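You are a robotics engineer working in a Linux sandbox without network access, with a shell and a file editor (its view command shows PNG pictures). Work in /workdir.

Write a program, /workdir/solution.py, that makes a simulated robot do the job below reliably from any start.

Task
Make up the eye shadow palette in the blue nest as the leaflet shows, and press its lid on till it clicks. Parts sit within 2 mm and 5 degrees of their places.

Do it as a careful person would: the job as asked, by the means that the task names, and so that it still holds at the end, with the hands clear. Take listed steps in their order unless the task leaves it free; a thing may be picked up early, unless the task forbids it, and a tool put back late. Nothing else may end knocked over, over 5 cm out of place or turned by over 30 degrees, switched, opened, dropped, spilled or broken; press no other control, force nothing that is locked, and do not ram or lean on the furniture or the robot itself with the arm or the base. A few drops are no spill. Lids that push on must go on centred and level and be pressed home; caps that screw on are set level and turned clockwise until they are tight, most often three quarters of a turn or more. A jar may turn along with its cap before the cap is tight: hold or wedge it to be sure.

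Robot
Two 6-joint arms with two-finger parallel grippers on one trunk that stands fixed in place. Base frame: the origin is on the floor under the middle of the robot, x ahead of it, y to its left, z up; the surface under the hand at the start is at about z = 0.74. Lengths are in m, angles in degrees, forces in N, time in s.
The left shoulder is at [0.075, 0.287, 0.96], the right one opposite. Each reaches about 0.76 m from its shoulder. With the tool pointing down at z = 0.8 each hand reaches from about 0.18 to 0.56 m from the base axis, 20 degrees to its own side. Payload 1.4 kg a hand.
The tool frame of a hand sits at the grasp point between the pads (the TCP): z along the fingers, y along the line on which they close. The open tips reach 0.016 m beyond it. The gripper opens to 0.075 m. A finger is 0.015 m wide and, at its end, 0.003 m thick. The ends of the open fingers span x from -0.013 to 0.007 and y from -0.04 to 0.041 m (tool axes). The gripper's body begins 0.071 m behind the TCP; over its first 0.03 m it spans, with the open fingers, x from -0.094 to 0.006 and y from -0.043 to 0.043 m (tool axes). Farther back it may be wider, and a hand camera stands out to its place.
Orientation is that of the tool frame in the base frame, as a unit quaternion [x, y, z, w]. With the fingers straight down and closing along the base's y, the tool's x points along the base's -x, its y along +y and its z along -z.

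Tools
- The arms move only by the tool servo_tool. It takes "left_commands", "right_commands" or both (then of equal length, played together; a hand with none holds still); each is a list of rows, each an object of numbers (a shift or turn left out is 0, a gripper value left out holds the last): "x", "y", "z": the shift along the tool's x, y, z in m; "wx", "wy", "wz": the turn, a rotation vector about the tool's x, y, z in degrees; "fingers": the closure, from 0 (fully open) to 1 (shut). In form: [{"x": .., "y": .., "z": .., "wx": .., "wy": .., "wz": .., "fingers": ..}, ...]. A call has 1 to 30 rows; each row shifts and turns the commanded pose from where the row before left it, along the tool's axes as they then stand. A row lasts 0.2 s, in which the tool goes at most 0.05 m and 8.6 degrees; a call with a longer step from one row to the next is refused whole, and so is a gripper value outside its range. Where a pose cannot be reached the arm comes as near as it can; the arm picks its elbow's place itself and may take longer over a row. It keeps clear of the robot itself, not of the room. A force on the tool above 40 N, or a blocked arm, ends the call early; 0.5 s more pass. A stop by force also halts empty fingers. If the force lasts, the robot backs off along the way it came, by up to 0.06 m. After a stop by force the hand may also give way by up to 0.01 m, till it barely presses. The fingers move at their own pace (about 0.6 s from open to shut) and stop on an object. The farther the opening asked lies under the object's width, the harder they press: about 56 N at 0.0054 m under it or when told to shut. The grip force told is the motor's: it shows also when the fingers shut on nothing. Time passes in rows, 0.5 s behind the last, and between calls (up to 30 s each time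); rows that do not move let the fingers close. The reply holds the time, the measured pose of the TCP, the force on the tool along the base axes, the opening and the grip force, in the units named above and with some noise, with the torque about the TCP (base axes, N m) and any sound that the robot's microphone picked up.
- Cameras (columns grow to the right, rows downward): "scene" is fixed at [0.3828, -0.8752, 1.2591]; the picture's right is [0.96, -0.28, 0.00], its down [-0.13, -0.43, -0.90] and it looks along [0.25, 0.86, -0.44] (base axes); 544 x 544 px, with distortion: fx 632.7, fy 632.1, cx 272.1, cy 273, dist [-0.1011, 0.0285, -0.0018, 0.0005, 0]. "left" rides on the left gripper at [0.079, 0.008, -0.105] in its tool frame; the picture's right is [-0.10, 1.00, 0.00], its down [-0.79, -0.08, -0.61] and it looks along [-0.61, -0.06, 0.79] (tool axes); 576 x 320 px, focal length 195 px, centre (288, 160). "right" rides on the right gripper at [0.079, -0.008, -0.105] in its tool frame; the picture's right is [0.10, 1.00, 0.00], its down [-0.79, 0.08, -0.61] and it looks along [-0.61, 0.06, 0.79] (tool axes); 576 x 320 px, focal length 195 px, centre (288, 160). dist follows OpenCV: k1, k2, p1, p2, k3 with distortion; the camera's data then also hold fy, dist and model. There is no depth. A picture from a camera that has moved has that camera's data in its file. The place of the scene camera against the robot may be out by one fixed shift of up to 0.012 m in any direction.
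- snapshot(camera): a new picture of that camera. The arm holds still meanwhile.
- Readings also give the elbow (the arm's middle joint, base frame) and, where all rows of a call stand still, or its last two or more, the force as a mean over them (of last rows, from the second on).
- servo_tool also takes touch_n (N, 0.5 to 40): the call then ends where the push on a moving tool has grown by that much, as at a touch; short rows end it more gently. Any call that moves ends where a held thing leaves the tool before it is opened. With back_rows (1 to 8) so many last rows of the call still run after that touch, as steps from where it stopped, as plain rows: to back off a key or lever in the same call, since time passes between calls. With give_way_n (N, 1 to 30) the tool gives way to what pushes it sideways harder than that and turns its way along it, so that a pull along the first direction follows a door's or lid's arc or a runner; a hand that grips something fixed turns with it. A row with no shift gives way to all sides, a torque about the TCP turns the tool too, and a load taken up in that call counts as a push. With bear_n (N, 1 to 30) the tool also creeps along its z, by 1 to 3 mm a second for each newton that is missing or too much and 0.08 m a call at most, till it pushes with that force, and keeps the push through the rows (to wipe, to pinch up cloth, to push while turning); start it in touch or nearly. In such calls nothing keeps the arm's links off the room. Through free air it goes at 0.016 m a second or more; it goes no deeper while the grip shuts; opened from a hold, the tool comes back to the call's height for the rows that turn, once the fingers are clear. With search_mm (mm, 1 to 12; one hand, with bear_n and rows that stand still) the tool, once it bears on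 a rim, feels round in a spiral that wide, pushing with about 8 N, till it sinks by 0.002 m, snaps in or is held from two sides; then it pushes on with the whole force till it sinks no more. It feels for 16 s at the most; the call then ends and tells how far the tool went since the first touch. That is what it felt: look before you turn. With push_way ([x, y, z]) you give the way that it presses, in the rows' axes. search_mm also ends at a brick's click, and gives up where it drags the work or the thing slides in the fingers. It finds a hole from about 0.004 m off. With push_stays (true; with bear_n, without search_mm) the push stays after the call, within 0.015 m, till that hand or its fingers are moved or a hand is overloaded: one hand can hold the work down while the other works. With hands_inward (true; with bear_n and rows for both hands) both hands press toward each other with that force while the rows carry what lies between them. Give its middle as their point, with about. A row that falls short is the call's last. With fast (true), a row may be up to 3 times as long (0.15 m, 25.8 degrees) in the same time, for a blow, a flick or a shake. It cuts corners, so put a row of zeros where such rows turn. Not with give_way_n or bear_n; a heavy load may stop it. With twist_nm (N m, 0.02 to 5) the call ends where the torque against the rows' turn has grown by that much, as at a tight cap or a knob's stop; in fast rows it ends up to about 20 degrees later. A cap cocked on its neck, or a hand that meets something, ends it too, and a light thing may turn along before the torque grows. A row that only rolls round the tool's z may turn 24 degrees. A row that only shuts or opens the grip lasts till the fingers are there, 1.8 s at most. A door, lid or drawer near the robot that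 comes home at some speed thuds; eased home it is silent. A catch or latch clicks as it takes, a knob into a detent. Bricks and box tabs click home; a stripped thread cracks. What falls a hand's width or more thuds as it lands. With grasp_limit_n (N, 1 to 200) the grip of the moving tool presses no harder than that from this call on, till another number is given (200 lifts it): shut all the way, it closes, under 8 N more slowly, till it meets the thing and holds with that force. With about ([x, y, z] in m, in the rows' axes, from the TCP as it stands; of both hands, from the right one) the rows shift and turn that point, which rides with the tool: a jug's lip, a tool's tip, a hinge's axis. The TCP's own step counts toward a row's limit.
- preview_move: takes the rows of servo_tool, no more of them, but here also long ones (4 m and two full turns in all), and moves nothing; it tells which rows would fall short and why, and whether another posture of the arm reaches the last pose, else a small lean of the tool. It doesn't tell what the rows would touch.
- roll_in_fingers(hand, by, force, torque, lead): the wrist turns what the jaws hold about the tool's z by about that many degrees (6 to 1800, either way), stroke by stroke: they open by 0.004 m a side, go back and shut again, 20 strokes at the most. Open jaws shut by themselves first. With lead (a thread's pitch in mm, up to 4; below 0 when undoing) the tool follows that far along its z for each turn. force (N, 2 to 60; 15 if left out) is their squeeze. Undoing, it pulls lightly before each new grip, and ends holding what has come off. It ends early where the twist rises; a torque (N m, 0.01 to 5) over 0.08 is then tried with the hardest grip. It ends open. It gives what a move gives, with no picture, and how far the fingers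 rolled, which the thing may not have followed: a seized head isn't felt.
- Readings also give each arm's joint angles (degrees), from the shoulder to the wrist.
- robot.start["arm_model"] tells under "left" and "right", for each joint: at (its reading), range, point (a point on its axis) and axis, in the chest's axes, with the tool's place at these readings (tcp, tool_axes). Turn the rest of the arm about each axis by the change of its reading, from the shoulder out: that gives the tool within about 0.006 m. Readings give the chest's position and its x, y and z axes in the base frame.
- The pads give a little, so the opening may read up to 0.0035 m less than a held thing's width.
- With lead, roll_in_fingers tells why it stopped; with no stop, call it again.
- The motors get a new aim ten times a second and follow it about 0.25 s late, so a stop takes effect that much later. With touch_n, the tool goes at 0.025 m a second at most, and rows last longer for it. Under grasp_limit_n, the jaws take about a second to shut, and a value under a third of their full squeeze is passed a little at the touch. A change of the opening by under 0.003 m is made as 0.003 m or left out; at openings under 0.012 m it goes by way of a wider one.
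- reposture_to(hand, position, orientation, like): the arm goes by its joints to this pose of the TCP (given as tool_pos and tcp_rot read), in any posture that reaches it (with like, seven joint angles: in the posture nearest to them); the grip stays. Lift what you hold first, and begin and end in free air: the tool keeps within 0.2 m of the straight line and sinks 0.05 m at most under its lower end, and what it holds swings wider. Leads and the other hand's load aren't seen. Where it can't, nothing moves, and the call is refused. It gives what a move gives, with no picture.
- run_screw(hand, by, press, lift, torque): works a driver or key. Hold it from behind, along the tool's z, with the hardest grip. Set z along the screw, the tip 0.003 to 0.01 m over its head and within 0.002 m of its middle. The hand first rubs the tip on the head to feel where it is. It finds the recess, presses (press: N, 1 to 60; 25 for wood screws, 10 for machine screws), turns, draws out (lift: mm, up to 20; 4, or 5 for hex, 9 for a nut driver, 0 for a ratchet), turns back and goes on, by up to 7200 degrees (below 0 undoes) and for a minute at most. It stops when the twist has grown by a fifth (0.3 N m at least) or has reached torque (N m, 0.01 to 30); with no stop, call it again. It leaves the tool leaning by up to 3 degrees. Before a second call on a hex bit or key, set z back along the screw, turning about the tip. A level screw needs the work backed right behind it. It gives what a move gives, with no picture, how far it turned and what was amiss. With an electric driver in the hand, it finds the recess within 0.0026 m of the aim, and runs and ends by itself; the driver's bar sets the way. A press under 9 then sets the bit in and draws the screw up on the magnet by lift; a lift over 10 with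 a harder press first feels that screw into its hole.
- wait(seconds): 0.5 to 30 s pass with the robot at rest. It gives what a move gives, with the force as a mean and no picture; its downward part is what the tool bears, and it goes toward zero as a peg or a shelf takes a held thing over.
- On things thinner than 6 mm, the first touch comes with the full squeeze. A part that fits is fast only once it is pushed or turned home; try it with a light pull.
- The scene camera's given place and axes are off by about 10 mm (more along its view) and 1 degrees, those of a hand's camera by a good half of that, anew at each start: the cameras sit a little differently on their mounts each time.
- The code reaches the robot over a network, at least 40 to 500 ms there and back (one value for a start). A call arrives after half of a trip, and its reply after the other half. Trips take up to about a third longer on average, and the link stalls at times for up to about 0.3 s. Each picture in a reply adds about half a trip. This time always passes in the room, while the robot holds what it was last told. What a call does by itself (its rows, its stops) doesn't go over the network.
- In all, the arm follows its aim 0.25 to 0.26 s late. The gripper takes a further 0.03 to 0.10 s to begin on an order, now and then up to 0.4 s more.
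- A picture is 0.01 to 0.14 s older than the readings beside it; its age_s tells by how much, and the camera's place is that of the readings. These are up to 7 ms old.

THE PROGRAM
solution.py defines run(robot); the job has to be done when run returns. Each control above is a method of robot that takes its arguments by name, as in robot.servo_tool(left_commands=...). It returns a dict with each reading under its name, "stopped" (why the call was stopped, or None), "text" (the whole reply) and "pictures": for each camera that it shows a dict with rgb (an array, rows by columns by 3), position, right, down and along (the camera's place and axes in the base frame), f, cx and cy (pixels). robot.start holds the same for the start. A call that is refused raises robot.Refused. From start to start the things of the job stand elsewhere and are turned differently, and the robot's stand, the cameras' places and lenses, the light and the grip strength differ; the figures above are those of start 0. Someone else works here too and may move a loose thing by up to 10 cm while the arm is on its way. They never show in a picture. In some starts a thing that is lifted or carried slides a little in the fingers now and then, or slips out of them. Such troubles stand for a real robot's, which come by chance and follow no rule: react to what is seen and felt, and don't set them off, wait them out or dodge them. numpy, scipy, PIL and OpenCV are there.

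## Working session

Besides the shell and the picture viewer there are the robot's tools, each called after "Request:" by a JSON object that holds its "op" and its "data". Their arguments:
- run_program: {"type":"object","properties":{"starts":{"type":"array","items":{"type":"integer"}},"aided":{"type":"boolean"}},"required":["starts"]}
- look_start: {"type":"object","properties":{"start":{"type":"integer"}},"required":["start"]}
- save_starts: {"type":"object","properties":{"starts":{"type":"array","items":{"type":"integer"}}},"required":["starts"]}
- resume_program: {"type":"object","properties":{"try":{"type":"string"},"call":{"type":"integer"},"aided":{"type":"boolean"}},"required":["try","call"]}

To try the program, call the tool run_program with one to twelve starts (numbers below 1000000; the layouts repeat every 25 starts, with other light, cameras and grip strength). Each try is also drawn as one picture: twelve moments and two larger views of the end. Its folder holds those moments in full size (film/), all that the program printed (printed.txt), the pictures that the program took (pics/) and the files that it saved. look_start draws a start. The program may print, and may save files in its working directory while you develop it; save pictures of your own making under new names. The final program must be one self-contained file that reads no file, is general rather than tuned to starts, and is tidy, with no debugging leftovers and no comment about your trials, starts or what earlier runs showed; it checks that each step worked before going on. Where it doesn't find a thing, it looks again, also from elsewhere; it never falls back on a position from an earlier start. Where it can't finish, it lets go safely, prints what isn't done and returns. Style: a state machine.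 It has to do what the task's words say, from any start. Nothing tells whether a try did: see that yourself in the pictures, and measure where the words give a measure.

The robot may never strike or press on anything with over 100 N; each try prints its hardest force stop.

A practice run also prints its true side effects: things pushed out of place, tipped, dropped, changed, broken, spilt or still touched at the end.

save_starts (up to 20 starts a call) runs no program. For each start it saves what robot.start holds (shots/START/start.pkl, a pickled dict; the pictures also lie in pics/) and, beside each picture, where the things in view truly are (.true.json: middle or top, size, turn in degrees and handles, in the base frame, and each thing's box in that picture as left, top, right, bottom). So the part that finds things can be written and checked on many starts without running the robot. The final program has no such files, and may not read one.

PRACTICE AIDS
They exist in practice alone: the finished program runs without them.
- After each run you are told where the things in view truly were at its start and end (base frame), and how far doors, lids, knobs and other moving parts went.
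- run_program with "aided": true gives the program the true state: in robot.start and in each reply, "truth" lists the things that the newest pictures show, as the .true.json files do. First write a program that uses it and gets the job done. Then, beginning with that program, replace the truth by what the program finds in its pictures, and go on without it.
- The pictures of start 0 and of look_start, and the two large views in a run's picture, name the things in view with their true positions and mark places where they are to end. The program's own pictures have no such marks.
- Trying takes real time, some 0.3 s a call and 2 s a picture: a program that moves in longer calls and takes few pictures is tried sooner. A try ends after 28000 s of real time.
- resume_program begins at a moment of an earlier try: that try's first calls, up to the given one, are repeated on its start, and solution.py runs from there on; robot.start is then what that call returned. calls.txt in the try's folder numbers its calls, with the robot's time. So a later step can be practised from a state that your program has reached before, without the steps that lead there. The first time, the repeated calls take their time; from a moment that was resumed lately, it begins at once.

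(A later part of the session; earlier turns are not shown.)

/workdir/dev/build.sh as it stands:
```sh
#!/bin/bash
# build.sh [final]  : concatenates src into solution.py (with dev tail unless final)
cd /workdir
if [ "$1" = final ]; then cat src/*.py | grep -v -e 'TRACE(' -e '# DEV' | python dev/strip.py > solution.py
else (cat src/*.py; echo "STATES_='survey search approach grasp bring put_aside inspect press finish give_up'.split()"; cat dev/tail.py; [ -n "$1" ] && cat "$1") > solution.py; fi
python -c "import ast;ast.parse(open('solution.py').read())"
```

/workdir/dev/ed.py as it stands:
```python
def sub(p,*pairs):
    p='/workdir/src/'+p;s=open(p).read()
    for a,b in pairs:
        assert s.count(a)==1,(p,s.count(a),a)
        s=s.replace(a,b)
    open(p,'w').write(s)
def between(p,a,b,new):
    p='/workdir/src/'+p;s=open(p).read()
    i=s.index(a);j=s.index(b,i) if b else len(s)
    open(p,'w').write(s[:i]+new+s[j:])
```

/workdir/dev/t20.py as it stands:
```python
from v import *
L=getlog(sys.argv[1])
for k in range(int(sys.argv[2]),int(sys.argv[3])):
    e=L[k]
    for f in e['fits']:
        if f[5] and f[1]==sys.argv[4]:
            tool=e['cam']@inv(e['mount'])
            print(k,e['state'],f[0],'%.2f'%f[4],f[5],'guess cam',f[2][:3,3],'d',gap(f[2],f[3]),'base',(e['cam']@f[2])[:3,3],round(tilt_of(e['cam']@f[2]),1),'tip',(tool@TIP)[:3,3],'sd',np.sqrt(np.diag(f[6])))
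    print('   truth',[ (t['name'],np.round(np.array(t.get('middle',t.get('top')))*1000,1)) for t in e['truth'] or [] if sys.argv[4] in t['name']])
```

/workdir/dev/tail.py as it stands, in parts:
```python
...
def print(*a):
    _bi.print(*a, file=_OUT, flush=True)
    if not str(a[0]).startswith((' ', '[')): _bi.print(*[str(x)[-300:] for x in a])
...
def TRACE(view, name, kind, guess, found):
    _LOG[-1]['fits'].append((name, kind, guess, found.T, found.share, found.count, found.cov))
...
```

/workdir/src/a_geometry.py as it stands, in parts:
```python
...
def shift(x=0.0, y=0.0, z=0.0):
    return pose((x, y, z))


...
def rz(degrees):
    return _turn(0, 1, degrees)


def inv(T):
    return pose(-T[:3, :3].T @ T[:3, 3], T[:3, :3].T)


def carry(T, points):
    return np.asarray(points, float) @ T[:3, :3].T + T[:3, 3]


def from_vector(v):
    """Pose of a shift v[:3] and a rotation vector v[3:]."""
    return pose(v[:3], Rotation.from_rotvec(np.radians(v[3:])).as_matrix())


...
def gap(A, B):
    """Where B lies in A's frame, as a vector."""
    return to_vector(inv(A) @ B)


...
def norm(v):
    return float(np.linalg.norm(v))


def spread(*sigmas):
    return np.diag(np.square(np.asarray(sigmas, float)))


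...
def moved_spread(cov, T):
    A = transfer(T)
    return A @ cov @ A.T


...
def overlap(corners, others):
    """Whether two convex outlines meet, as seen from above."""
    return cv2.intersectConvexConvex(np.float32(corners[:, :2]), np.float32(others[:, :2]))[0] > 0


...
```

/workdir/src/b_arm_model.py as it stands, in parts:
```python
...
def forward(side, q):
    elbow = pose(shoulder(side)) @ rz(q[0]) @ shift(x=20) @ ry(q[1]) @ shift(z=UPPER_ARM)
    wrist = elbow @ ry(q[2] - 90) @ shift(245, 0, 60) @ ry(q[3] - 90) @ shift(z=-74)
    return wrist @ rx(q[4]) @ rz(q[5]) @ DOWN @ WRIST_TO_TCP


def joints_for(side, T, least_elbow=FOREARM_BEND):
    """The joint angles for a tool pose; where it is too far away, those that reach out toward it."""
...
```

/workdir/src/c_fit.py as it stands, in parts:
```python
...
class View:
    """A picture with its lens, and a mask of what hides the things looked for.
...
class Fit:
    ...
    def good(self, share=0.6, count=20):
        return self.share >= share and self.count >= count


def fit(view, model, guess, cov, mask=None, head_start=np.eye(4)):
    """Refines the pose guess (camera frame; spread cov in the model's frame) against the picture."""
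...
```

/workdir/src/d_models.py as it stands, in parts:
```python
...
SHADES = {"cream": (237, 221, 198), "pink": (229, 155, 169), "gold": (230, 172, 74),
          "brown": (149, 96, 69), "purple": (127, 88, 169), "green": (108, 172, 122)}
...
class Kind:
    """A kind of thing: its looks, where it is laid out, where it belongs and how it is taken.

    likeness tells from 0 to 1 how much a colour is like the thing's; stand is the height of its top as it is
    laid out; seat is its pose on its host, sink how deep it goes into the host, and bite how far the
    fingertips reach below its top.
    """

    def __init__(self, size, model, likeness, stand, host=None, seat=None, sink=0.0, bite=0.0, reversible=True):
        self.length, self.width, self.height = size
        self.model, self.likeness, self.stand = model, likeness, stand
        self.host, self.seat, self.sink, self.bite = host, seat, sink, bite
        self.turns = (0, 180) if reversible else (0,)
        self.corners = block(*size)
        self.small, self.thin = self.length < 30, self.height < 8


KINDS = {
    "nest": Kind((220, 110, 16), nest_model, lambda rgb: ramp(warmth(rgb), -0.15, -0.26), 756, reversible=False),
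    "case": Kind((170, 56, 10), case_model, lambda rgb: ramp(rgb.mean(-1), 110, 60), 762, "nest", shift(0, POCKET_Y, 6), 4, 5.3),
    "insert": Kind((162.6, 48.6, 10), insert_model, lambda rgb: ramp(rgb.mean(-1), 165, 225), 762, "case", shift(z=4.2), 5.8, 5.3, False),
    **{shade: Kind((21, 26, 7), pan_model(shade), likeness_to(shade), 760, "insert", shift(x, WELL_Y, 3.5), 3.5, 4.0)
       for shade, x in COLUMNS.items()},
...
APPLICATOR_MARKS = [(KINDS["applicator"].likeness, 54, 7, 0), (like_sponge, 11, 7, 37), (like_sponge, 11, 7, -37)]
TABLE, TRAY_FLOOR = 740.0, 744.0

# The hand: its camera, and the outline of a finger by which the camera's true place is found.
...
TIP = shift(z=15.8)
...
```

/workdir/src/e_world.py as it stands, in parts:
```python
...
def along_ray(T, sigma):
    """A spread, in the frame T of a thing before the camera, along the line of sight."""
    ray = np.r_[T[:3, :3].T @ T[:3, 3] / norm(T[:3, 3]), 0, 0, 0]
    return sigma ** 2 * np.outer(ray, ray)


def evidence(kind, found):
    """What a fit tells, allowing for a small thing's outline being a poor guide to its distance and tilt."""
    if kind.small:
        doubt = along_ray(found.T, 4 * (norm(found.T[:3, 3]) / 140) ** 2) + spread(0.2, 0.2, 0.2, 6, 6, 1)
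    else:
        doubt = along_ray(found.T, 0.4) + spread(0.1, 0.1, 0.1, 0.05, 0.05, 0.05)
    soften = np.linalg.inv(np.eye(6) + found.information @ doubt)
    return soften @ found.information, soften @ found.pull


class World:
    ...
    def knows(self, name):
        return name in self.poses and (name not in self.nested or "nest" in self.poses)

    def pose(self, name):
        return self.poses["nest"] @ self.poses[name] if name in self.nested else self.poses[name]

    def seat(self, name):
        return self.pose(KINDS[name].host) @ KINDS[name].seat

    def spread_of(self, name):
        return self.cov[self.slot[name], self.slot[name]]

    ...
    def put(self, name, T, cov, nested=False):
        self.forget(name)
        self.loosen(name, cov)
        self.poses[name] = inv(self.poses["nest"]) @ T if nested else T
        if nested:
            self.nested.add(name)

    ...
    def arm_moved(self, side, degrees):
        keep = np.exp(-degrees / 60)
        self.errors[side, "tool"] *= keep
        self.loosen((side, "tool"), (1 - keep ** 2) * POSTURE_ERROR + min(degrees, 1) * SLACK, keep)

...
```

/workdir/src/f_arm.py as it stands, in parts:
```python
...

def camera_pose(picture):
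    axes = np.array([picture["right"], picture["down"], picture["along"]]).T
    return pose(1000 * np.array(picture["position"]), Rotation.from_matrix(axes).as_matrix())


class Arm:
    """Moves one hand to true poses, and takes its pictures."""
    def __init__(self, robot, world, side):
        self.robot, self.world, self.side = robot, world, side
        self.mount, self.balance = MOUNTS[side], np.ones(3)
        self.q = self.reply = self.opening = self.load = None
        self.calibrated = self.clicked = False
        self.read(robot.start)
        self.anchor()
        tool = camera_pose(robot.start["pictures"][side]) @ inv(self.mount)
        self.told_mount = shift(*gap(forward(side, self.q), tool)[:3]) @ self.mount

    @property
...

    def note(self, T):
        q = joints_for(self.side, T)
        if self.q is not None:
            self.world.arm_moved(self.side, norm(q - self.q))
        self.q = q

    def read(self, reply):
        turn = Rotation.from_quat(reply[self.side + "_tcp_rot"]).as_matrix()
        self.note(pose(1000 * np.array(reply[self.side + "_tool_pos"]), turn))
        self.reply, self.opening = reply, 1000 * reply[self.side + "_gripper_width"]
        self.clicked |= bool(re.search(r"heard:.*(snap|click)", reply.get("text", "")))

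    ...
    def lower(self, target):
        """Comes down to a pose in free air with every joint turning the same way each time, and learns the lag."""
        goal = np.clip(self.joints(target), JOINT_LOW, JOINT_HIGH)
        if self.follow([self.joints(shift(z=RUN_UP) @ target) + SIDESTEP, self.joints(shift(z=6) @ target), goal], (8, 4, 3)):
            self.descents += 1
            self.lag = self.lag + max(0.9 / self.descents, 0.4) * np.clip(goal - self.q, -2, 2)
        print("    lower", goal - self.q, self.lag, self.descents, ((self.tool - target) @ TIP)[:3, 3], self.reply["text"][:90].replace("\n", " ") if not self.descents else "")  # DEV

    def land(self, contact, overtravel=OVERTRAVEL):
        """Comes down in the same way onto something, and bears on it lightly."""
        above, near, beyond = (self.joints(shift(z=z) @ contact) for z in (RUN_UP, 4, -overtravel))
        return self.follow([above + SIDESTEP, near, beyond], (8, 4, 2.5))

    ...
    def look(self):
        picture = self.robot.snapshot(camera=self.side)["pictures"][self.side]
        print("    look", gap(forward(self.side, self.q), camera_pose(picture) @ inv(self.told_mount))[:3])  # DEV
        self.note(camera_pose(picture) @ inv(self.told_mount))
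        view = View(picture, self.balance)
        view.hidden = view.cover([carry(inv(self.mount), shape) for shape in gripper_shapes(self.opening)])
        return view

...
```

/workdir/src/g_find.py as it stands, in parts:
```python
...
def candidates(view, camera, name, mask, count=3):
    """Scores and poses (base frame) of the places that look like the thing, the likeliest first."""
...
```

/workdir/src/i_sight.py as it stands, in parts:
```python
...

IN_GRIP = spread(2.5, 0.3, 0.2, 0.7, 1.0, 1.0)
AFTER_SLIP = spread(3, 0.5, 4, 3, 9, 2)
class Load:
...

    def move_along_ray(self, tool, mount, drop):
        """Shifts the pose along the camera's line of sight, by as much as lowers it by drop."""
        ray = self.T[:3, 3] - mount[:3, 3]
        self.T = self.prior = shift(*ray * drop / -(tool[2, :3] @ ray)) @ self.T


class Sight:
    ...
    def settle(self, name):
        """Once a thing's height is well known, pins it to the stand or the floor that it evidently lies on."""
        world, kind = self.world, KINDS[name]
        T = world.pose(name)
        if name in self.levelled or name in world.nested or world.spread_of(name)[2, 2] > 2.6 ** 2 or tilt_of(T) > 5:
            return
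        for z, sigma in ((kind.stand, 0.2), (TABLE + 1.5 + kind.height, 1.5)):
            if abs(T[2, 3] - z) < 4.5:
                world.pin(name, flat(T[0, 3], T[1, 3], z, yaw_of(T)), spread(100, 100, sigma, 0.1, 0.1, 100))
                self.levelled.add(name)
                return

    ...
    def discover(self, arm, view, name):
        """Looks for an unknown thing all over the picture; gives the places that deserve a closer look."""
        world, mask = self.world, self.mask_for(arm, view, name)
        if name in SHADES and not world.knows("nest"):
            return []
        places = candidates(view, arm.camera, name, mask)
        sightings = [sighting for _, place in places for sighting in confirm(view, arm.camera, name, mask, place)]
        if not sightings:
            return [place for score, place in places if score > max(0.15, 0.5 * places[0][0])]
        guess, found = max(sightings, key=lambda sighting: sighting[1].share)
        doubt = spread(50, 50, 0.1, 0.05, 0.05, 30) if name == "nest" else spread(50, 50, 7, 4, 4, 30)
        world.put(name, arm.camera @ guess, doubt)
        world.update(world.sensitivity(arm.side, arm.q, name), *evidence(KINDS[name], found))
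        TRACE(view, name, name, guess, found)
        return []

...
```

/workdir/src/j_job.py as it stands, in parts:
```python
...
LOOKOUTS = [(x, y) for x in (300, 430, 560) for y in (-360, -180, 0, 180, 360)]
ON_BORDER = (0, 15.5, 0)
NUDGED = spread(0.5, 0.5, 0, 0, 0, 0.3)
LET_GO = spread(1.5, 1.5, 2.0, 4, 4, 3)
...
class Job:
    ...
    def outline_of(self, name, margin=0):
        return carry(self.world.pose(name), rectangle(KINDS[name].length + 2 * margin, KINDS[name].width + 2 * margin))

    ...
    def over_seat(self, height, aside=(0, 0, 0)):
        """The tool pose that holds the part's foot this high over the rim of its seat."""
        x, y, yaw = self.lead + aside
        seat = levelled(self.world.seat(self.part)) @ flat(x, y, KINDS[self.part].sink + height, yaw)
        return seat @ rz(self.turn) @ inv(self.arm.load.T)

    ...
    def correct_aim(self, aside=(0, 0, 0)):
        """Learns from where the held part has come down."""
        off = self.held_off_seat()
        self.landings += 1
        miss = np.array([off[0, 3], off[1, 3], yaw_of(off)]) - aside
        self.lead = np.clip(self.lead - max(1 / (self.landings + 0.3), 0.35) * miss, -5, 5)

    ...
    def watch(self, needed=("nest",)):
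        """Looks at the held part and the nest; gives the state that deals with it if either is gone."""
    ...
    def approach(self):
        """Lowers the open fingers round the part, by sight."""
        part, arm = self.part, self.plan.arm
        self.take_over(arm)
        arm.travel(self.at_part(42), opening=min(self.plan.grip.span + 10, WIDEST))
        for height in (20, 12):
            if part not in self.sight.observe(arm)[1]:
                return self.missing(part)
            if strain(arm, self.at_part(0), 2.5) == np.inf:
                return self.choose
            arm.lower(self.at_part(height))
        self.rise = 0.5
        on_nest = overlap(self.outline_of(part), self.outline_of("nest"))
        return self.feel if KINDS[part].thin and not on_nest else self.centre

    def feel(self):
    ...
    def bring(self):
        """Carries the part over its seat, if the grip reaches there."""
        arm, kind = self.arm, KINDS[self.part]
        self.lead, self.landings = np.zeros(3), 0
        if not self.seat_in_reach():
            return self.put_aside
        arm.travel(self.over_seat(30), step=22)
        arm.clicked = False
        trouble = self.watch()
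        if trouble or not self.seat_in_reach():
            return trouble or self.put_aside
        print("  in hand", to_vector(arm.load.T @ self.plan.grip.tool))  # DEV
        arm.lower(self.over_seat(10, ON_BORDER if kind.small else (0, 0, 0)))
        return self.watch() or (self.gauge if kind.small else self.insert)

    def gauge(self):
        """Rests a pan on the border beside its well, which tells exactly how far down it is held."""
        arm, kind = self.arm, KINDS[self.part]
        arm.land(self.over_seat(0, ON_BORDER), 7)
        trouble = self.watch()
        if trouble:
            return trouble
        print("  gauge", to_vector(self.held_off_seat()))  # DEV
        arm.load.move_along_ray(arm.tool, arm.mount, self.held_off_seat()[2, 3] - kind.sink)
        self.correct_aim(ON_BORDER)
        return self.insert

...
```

View /tmp/b.png

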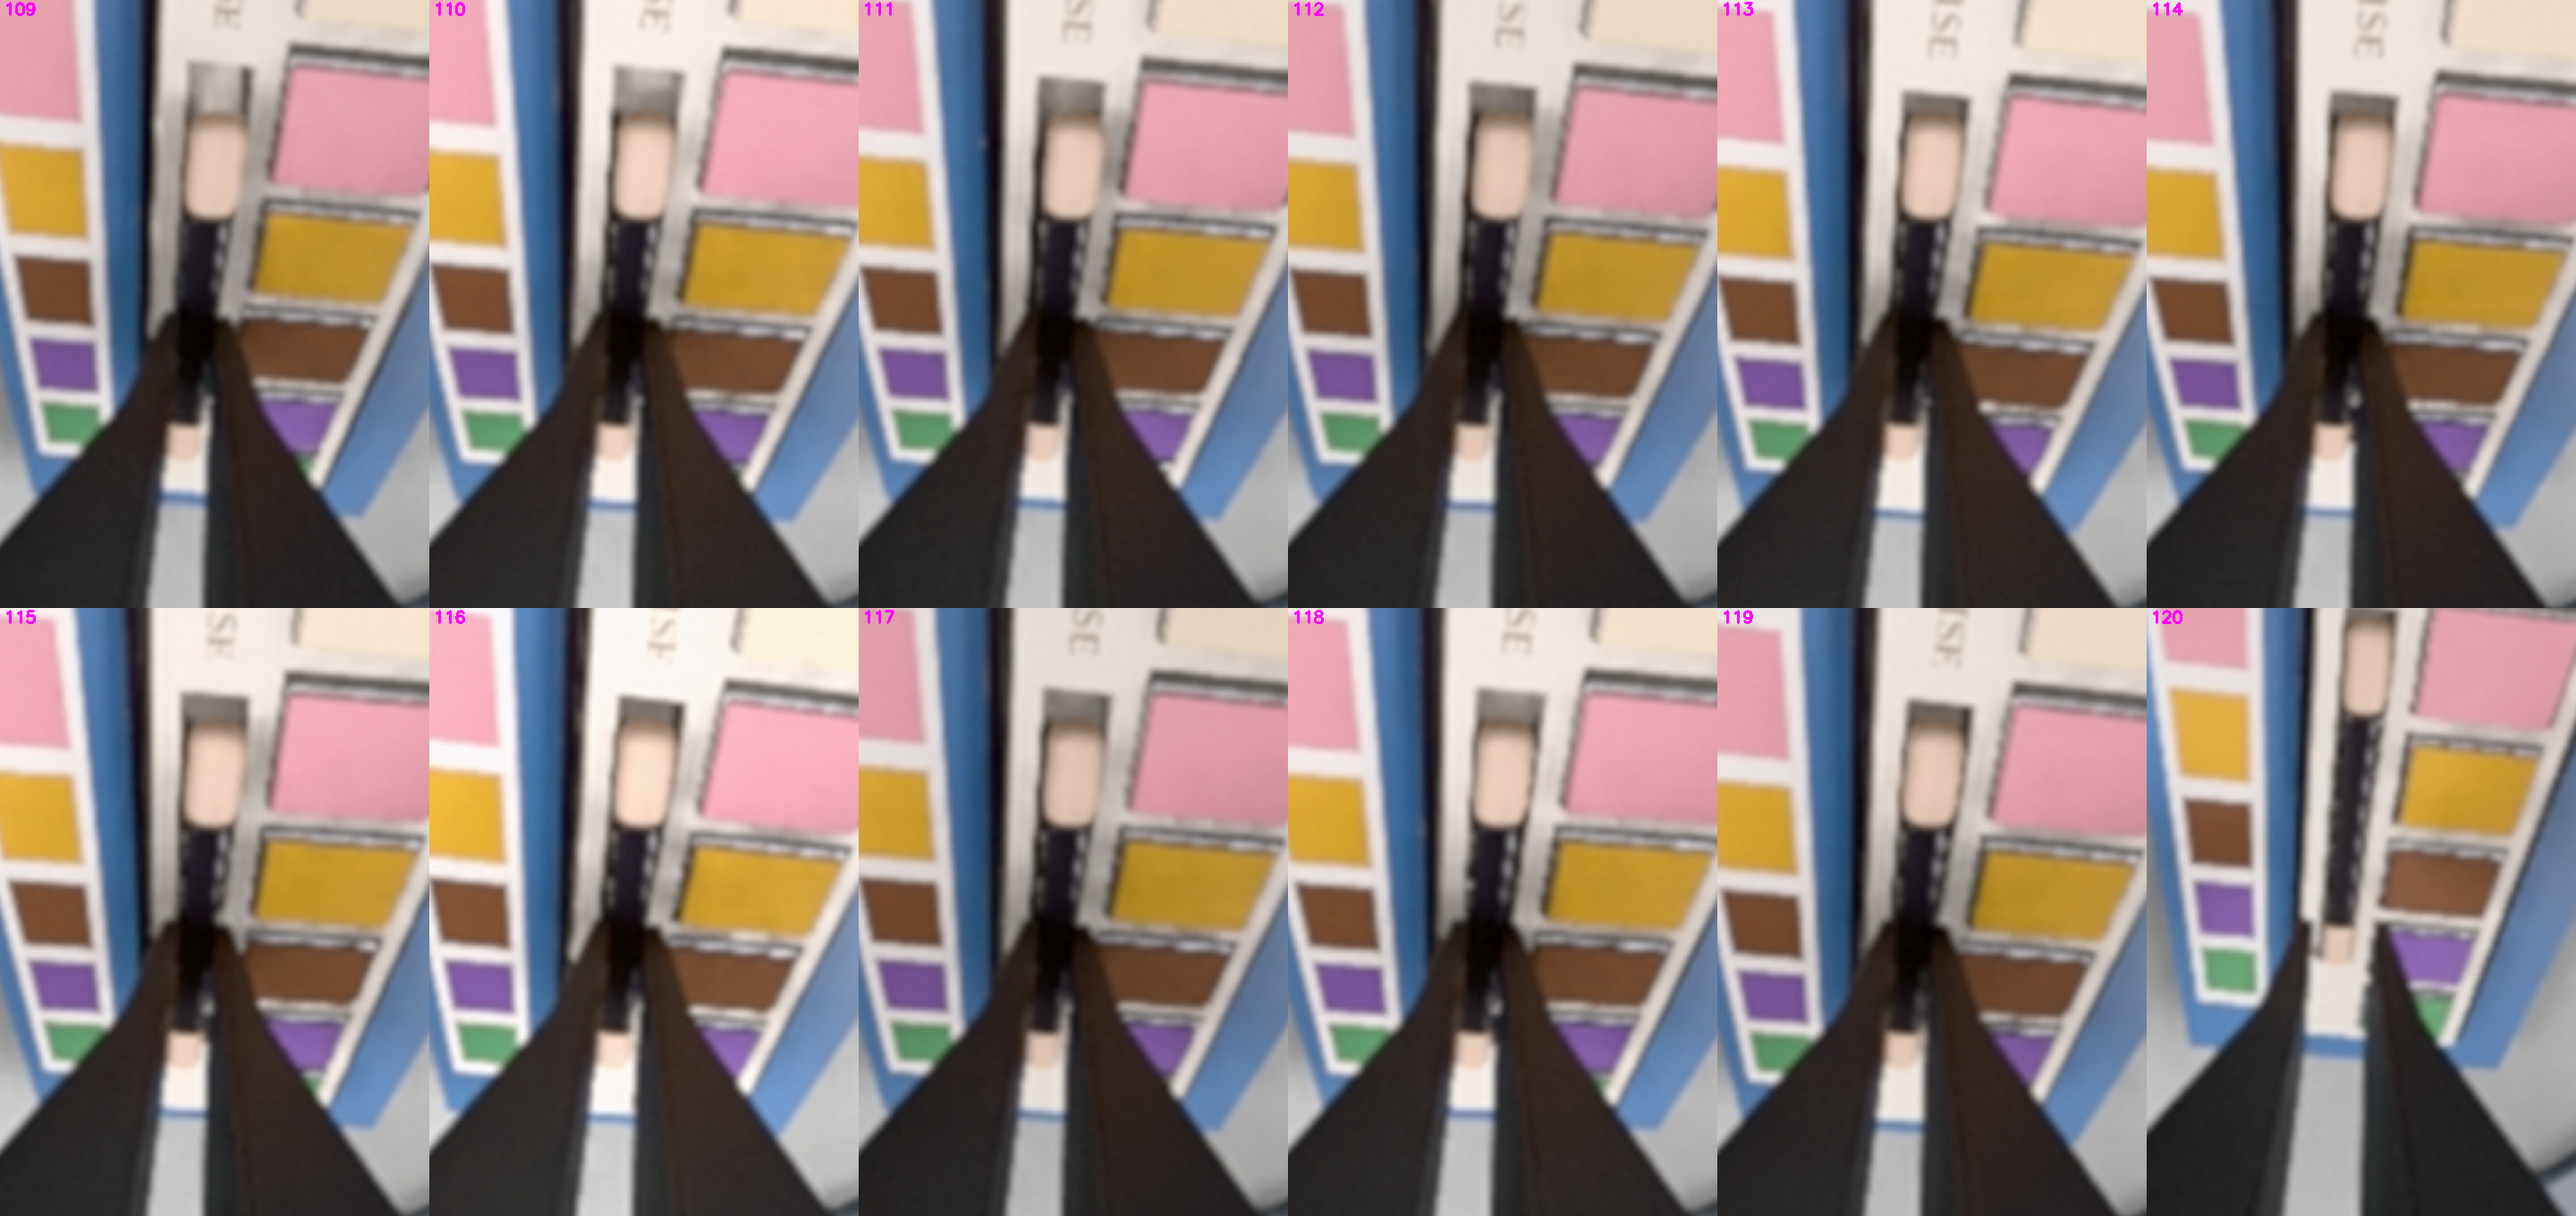

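```bash
cd /workdir && python - <<'E'
exec(open('/workdir/dev/ed.py').read())
sub('f_arm.py',
('''        tool = camera_pose(robot.start["pictures"][side]) @ inv(self.mount)
        self.told_mount = shift(*gap(forward(side, self.q), tool)[:3]) @ self.mount
''',''),
('''        picture = self.robot.snapshot(camera=self.side)["pictures"][self.side]
        print("    look", gap(forward(self.side, self.q), camera_pose(picture) @ inv(self.told_mount))[:3])  # DEV
        self.note(camera_pose(picture) @ inv(self.told_mount))
        view = View(picture, self.balance)
''','''        view = View(self.robot.snapshot(camera=self.side)["pictures"][self.side], self.balance)
'''),
('''def camera_pose(picture):
    axes = np.array([picture["right"], picture["down"], picture["along"]]).T
    return pose(1000 * np.array(picture["position"]), Rotation.from_matrix(axes).as_matrix())


''',''),
('''    def note(self, T):
        q = joints_for(self.side, T)
        if self.q is not None:
            self.world.arm_moved(self.side, norm(q - self.q))
        self.q = q

''',''),
('''        self.note(pose(1000 * np.array(reply[self.side + "_tool_pos"]), turn))
        self.reply, self.opening = reply, 1000 * reply[self.side + "_gripper_width"]
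''','''        q = joints_for(self.side, pose(1000 * np.array(reply[self.side + "_tool_pos"]), turn))
        if self.q is not None:
            self.world.arm_moved(self.side, norm(q - self.q))
        self.q, self.reply, self.opening = q, reply, 1000 * reply[self.side + "_gripper_width"]
'''),
('''        print("    lower", goal - self.q, self.lag, self.descents, ((self.tool - target) @ TIP)[:3, 3], self.reply["text"][:90].replace("\\n", " ") if not self.descents else "")  # DEV
''',''))
sub('e_world.py',
('''    else:
        doubt = along_ray(found.T, 0.4)''','''    elif kind.thin:
        doubt = along_ray(found.T, 1.5) + spread(0.2, 0.3, 0.2, 20, 1, 0.5)
    else:
        doubt = along_ray(found.T, 0.4)'''))
between('i_sight.py','IN_GRIP =','    def move_along_ray','''NEW_GRIP = spread(2.5, 0.3, 0.2, 0.7, 1.0, 1.0)
SAME_GRIP = spread(2.0, 0.15, 0.2, 0.4, 0.7, 0.25)
AFTER_SLIP = spread(3, 0.5, 4, 3, 9, 2)


class Load:
    """A part in the fingers, with its pose T in the tool's frame."""

    def __init__(self, name, T):
        self.name, self.kind = name, KINDS[name]
        self.T = self.prior = T
        self.doubt = NEW_GRIP

    def sighting(self, view, mount, doubt):
        """The fit of the part in the picture, and the pose that follows from it within this doubt."""
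        guess, cov = inv(mount) @ self.prior, moved_spread(doubt, rz(90 * (abs(self.T[1, 0]) > 0.7)))
        found = fit(view, self.kind.model, guess, 2 * cov + spread(*[0.5] * 6) + along_ray(guess, 4 * self.kind.small))
        TRACE(view, "held", self.name, guess, found)
        if not found.good(0.6, 7):
            return found, self.T
        information, pull = evidence(self.kind, found)
        return found, self.prior @ from_vector(np.linalg.solve(np.linalg.inv(cov) + information, pull))

    def refresh(self, view, mount):
        """Refines the pose from the hand's picture; tells whether the part shows in the fingers."""
        found, self.T = self.sighting(view, mount, self.doubt if self.kind.thin else NEW_GRIP + spread(0, 0.5, 1, 3, 1, 0))
        if found.share < 0.75:
            slipped, T = self.sighting(view, mount, AFTER_SLIP)
            if slipped.good(max(0.7, found.share + 0.25), 7):
                found, self.T, self.prior = slipped, T, T
        if self.doubt is NEW_GRIP or not self.kind.thin:
            self.prior, self.doubt = self.T, SAME_GRIP
        return found.good(0.6, 7)

''')
sub('i_sight.py',
('''        doubt = spread(50, 50, 0.1, 0.05, 0.05, 30) if name == "nest" else spread(50, 50, 7, 4, 4, 30)
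        world.put(name, arm.camera @ guess, doubt)
''','''        doubt = spread(50, 50, 0.1, 0.05, 0.05, 30) if name == "nest" else spread(50, 50, 9, 4, 4, 30)
        world.put(name, arm.camera @ guess, doubt)
'''))
sub('j_job.py',
('''ON_BORDER = (0, 15.5, 0)
''',''),
('''        on_nest = overlap(self.outline_of(part), self.outline_of("nest"))
        return self.feel if KINDS[part].thin and not on_nest else self.centre
''','''        if KINDS[part].thin and overlap(self.outline_of(part), self.outline_of("nest")):
            self.direct = False
            return self.centre
        return self.feel if KINDS[part].thin else self.centre
'''),
('''        arm.lower(self.over_seat(10, ON_BORDER if kind.small else (0, 0, 0)))
        return self.watch() or (self.gauge if kind.small else self.insert)
''','''        arm.lower(self.over_seat(10, kind.border))
        return self.watch() or (self.gauge if kind.thin else self.insert)
'''),
('''"""Rests a pan on the border beside its well, which tells exactly how far down it is held."""''','''"""Rests a thin part on the border beside its seat, which tells exactly how far down it is held."""'''),
('arm.land(self.over_seat(0, ON_BORDER), 7)','arm.land(self.over_seat(0, kind.border), 7)'),
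('self.correct_aim(ON_BORDER)','self.correct_aim(kind.border)'))
sub('d_models.py',
('''        self.small, self.thin = self.length < 30, self.height < 8
''','''        self.small, self.thin = self.length < 30, self.height < 8
        self.border = (0, 15.5 if self.small else -6.3 if self.thin else 0, 0)
'''),
('''and bite how far the
    fingertips reach below its top.
''','''and bite how far the
    fingertips reach below its top. A thin part shifted by border rests on the rim beside its seat.
'''))
E
cd dev; python t20.py 032_start12 65 70 cream
```

```text
65 grasp cream held 0.30 6 guess cam [ -1.17  -7.24 133.47] d [ 2.91  0.    0.07  0.1  -0.08 -0.2 ] base [ 405.56 -149.82  795.26] 7.4 tip [ 405.49 -149.88  790.92] sd [0.62 0.66 0.57 1.1  1.5  1.47]
65 grasp cream held 0.74 28 guess cam [ -1.17  -7.24 133.47] d [ -6.71   0.18 -11.25   4.13  12.6   -1.08] base [ 405.56 -149.82  795.26] 7.4 tip [ 405.49 -149.88  790.92] sd [2.25 0.65 2.38 2.36 1.59 2.11]
   truth []
66 search cream cream 0.83 16 guess cam [  0.22 -99.91 274.18] d [ 0.52 -0.72 -0.24  0.83  1.06 -3.63] base [ 404.42 -144.87  759.14] 0.1 tip [ 405.32 -191.34  916.58] sd [2.29 0.84 4.23 2.71 2.18 2.  ]
   truth []
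   truth []
68 search cream cream 1.00 20 guess cam [  -0.25 -104.43  268.12] d [-0.81 -1.28  2.19  0.31  0.95 -3.05] base [ 404.36 -144.72  759.33] 0.1 tip [ 404.45 -184.01  916.21] sd [1.9  0.76 3.68 2.51 2.12 1.65]
   truth []
   truth []
```

```bash
cd /workdir && python - <<'E'
exec(open('/workdir/dev/ed.py').read())
sub('e_world.py',
('''    def spread_of(self, name):''','''    def over_nest(self, name, T):
        """Whether the part, at this pose, would be over some of the nest."""
        outlines = carry(T, KINDS[name].corners), carry(self.poses["nest"], KINDS["nest"].corners)
        return overlap(*(corners[:4] for corners in outlines))

    def spread_of(self, name):'''))
sub('d_models.py',
('''TABLE, TRAY_FLOOR = 740.0, 744.0
''','''TABLE, TRAY_FLOOR, PALETTE_TOP = 740.0, 744.0, 769.0
'''))
sub('i_sight.py',
('''        for z, sigma in ((kind.stand, 0.2)''','''        if name != "nest" and (not world.knows("nest") or world.over_nest(name, T)):
            return
        for z, sigma in ((kind.stand, 0.2)'''),
('''        if name in SHADES and not world.knows("nest"):
            return []
        places = candidates(view, arm.camera, name, mask)
''','''        if name != "nest" and not world.knows("nest"):
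            return []
        places = candidates(view, arm.camera, name, mask)
        for k, (score, place) in enumerate(places):
            ray = (arm.camera - place)[:3, 3]
            raised = shift(*ray * (PALETTE_TOP - place[2, 3]) / ray[2]) @ place
            if name != "nest" and world.over_nest(name, raised):
                places[k] = score, raised
'''),
('spread(50, 50, 9, 4, 4, 30)','spread(50, 50, 7, 4, 4, 30)'))
sub('j_job.py',
('''KINDS[part].thin and overlap(self.outline_of(part), self.outline_of("nest"))''','''KINDS[part].thin and self.world.over_nest(part, self.world.pose(part))'''))
E
dev/build.sh; grep -n "self.sight.lose\|missing(" src/j_job.py | wc -l
```

```text
16
```

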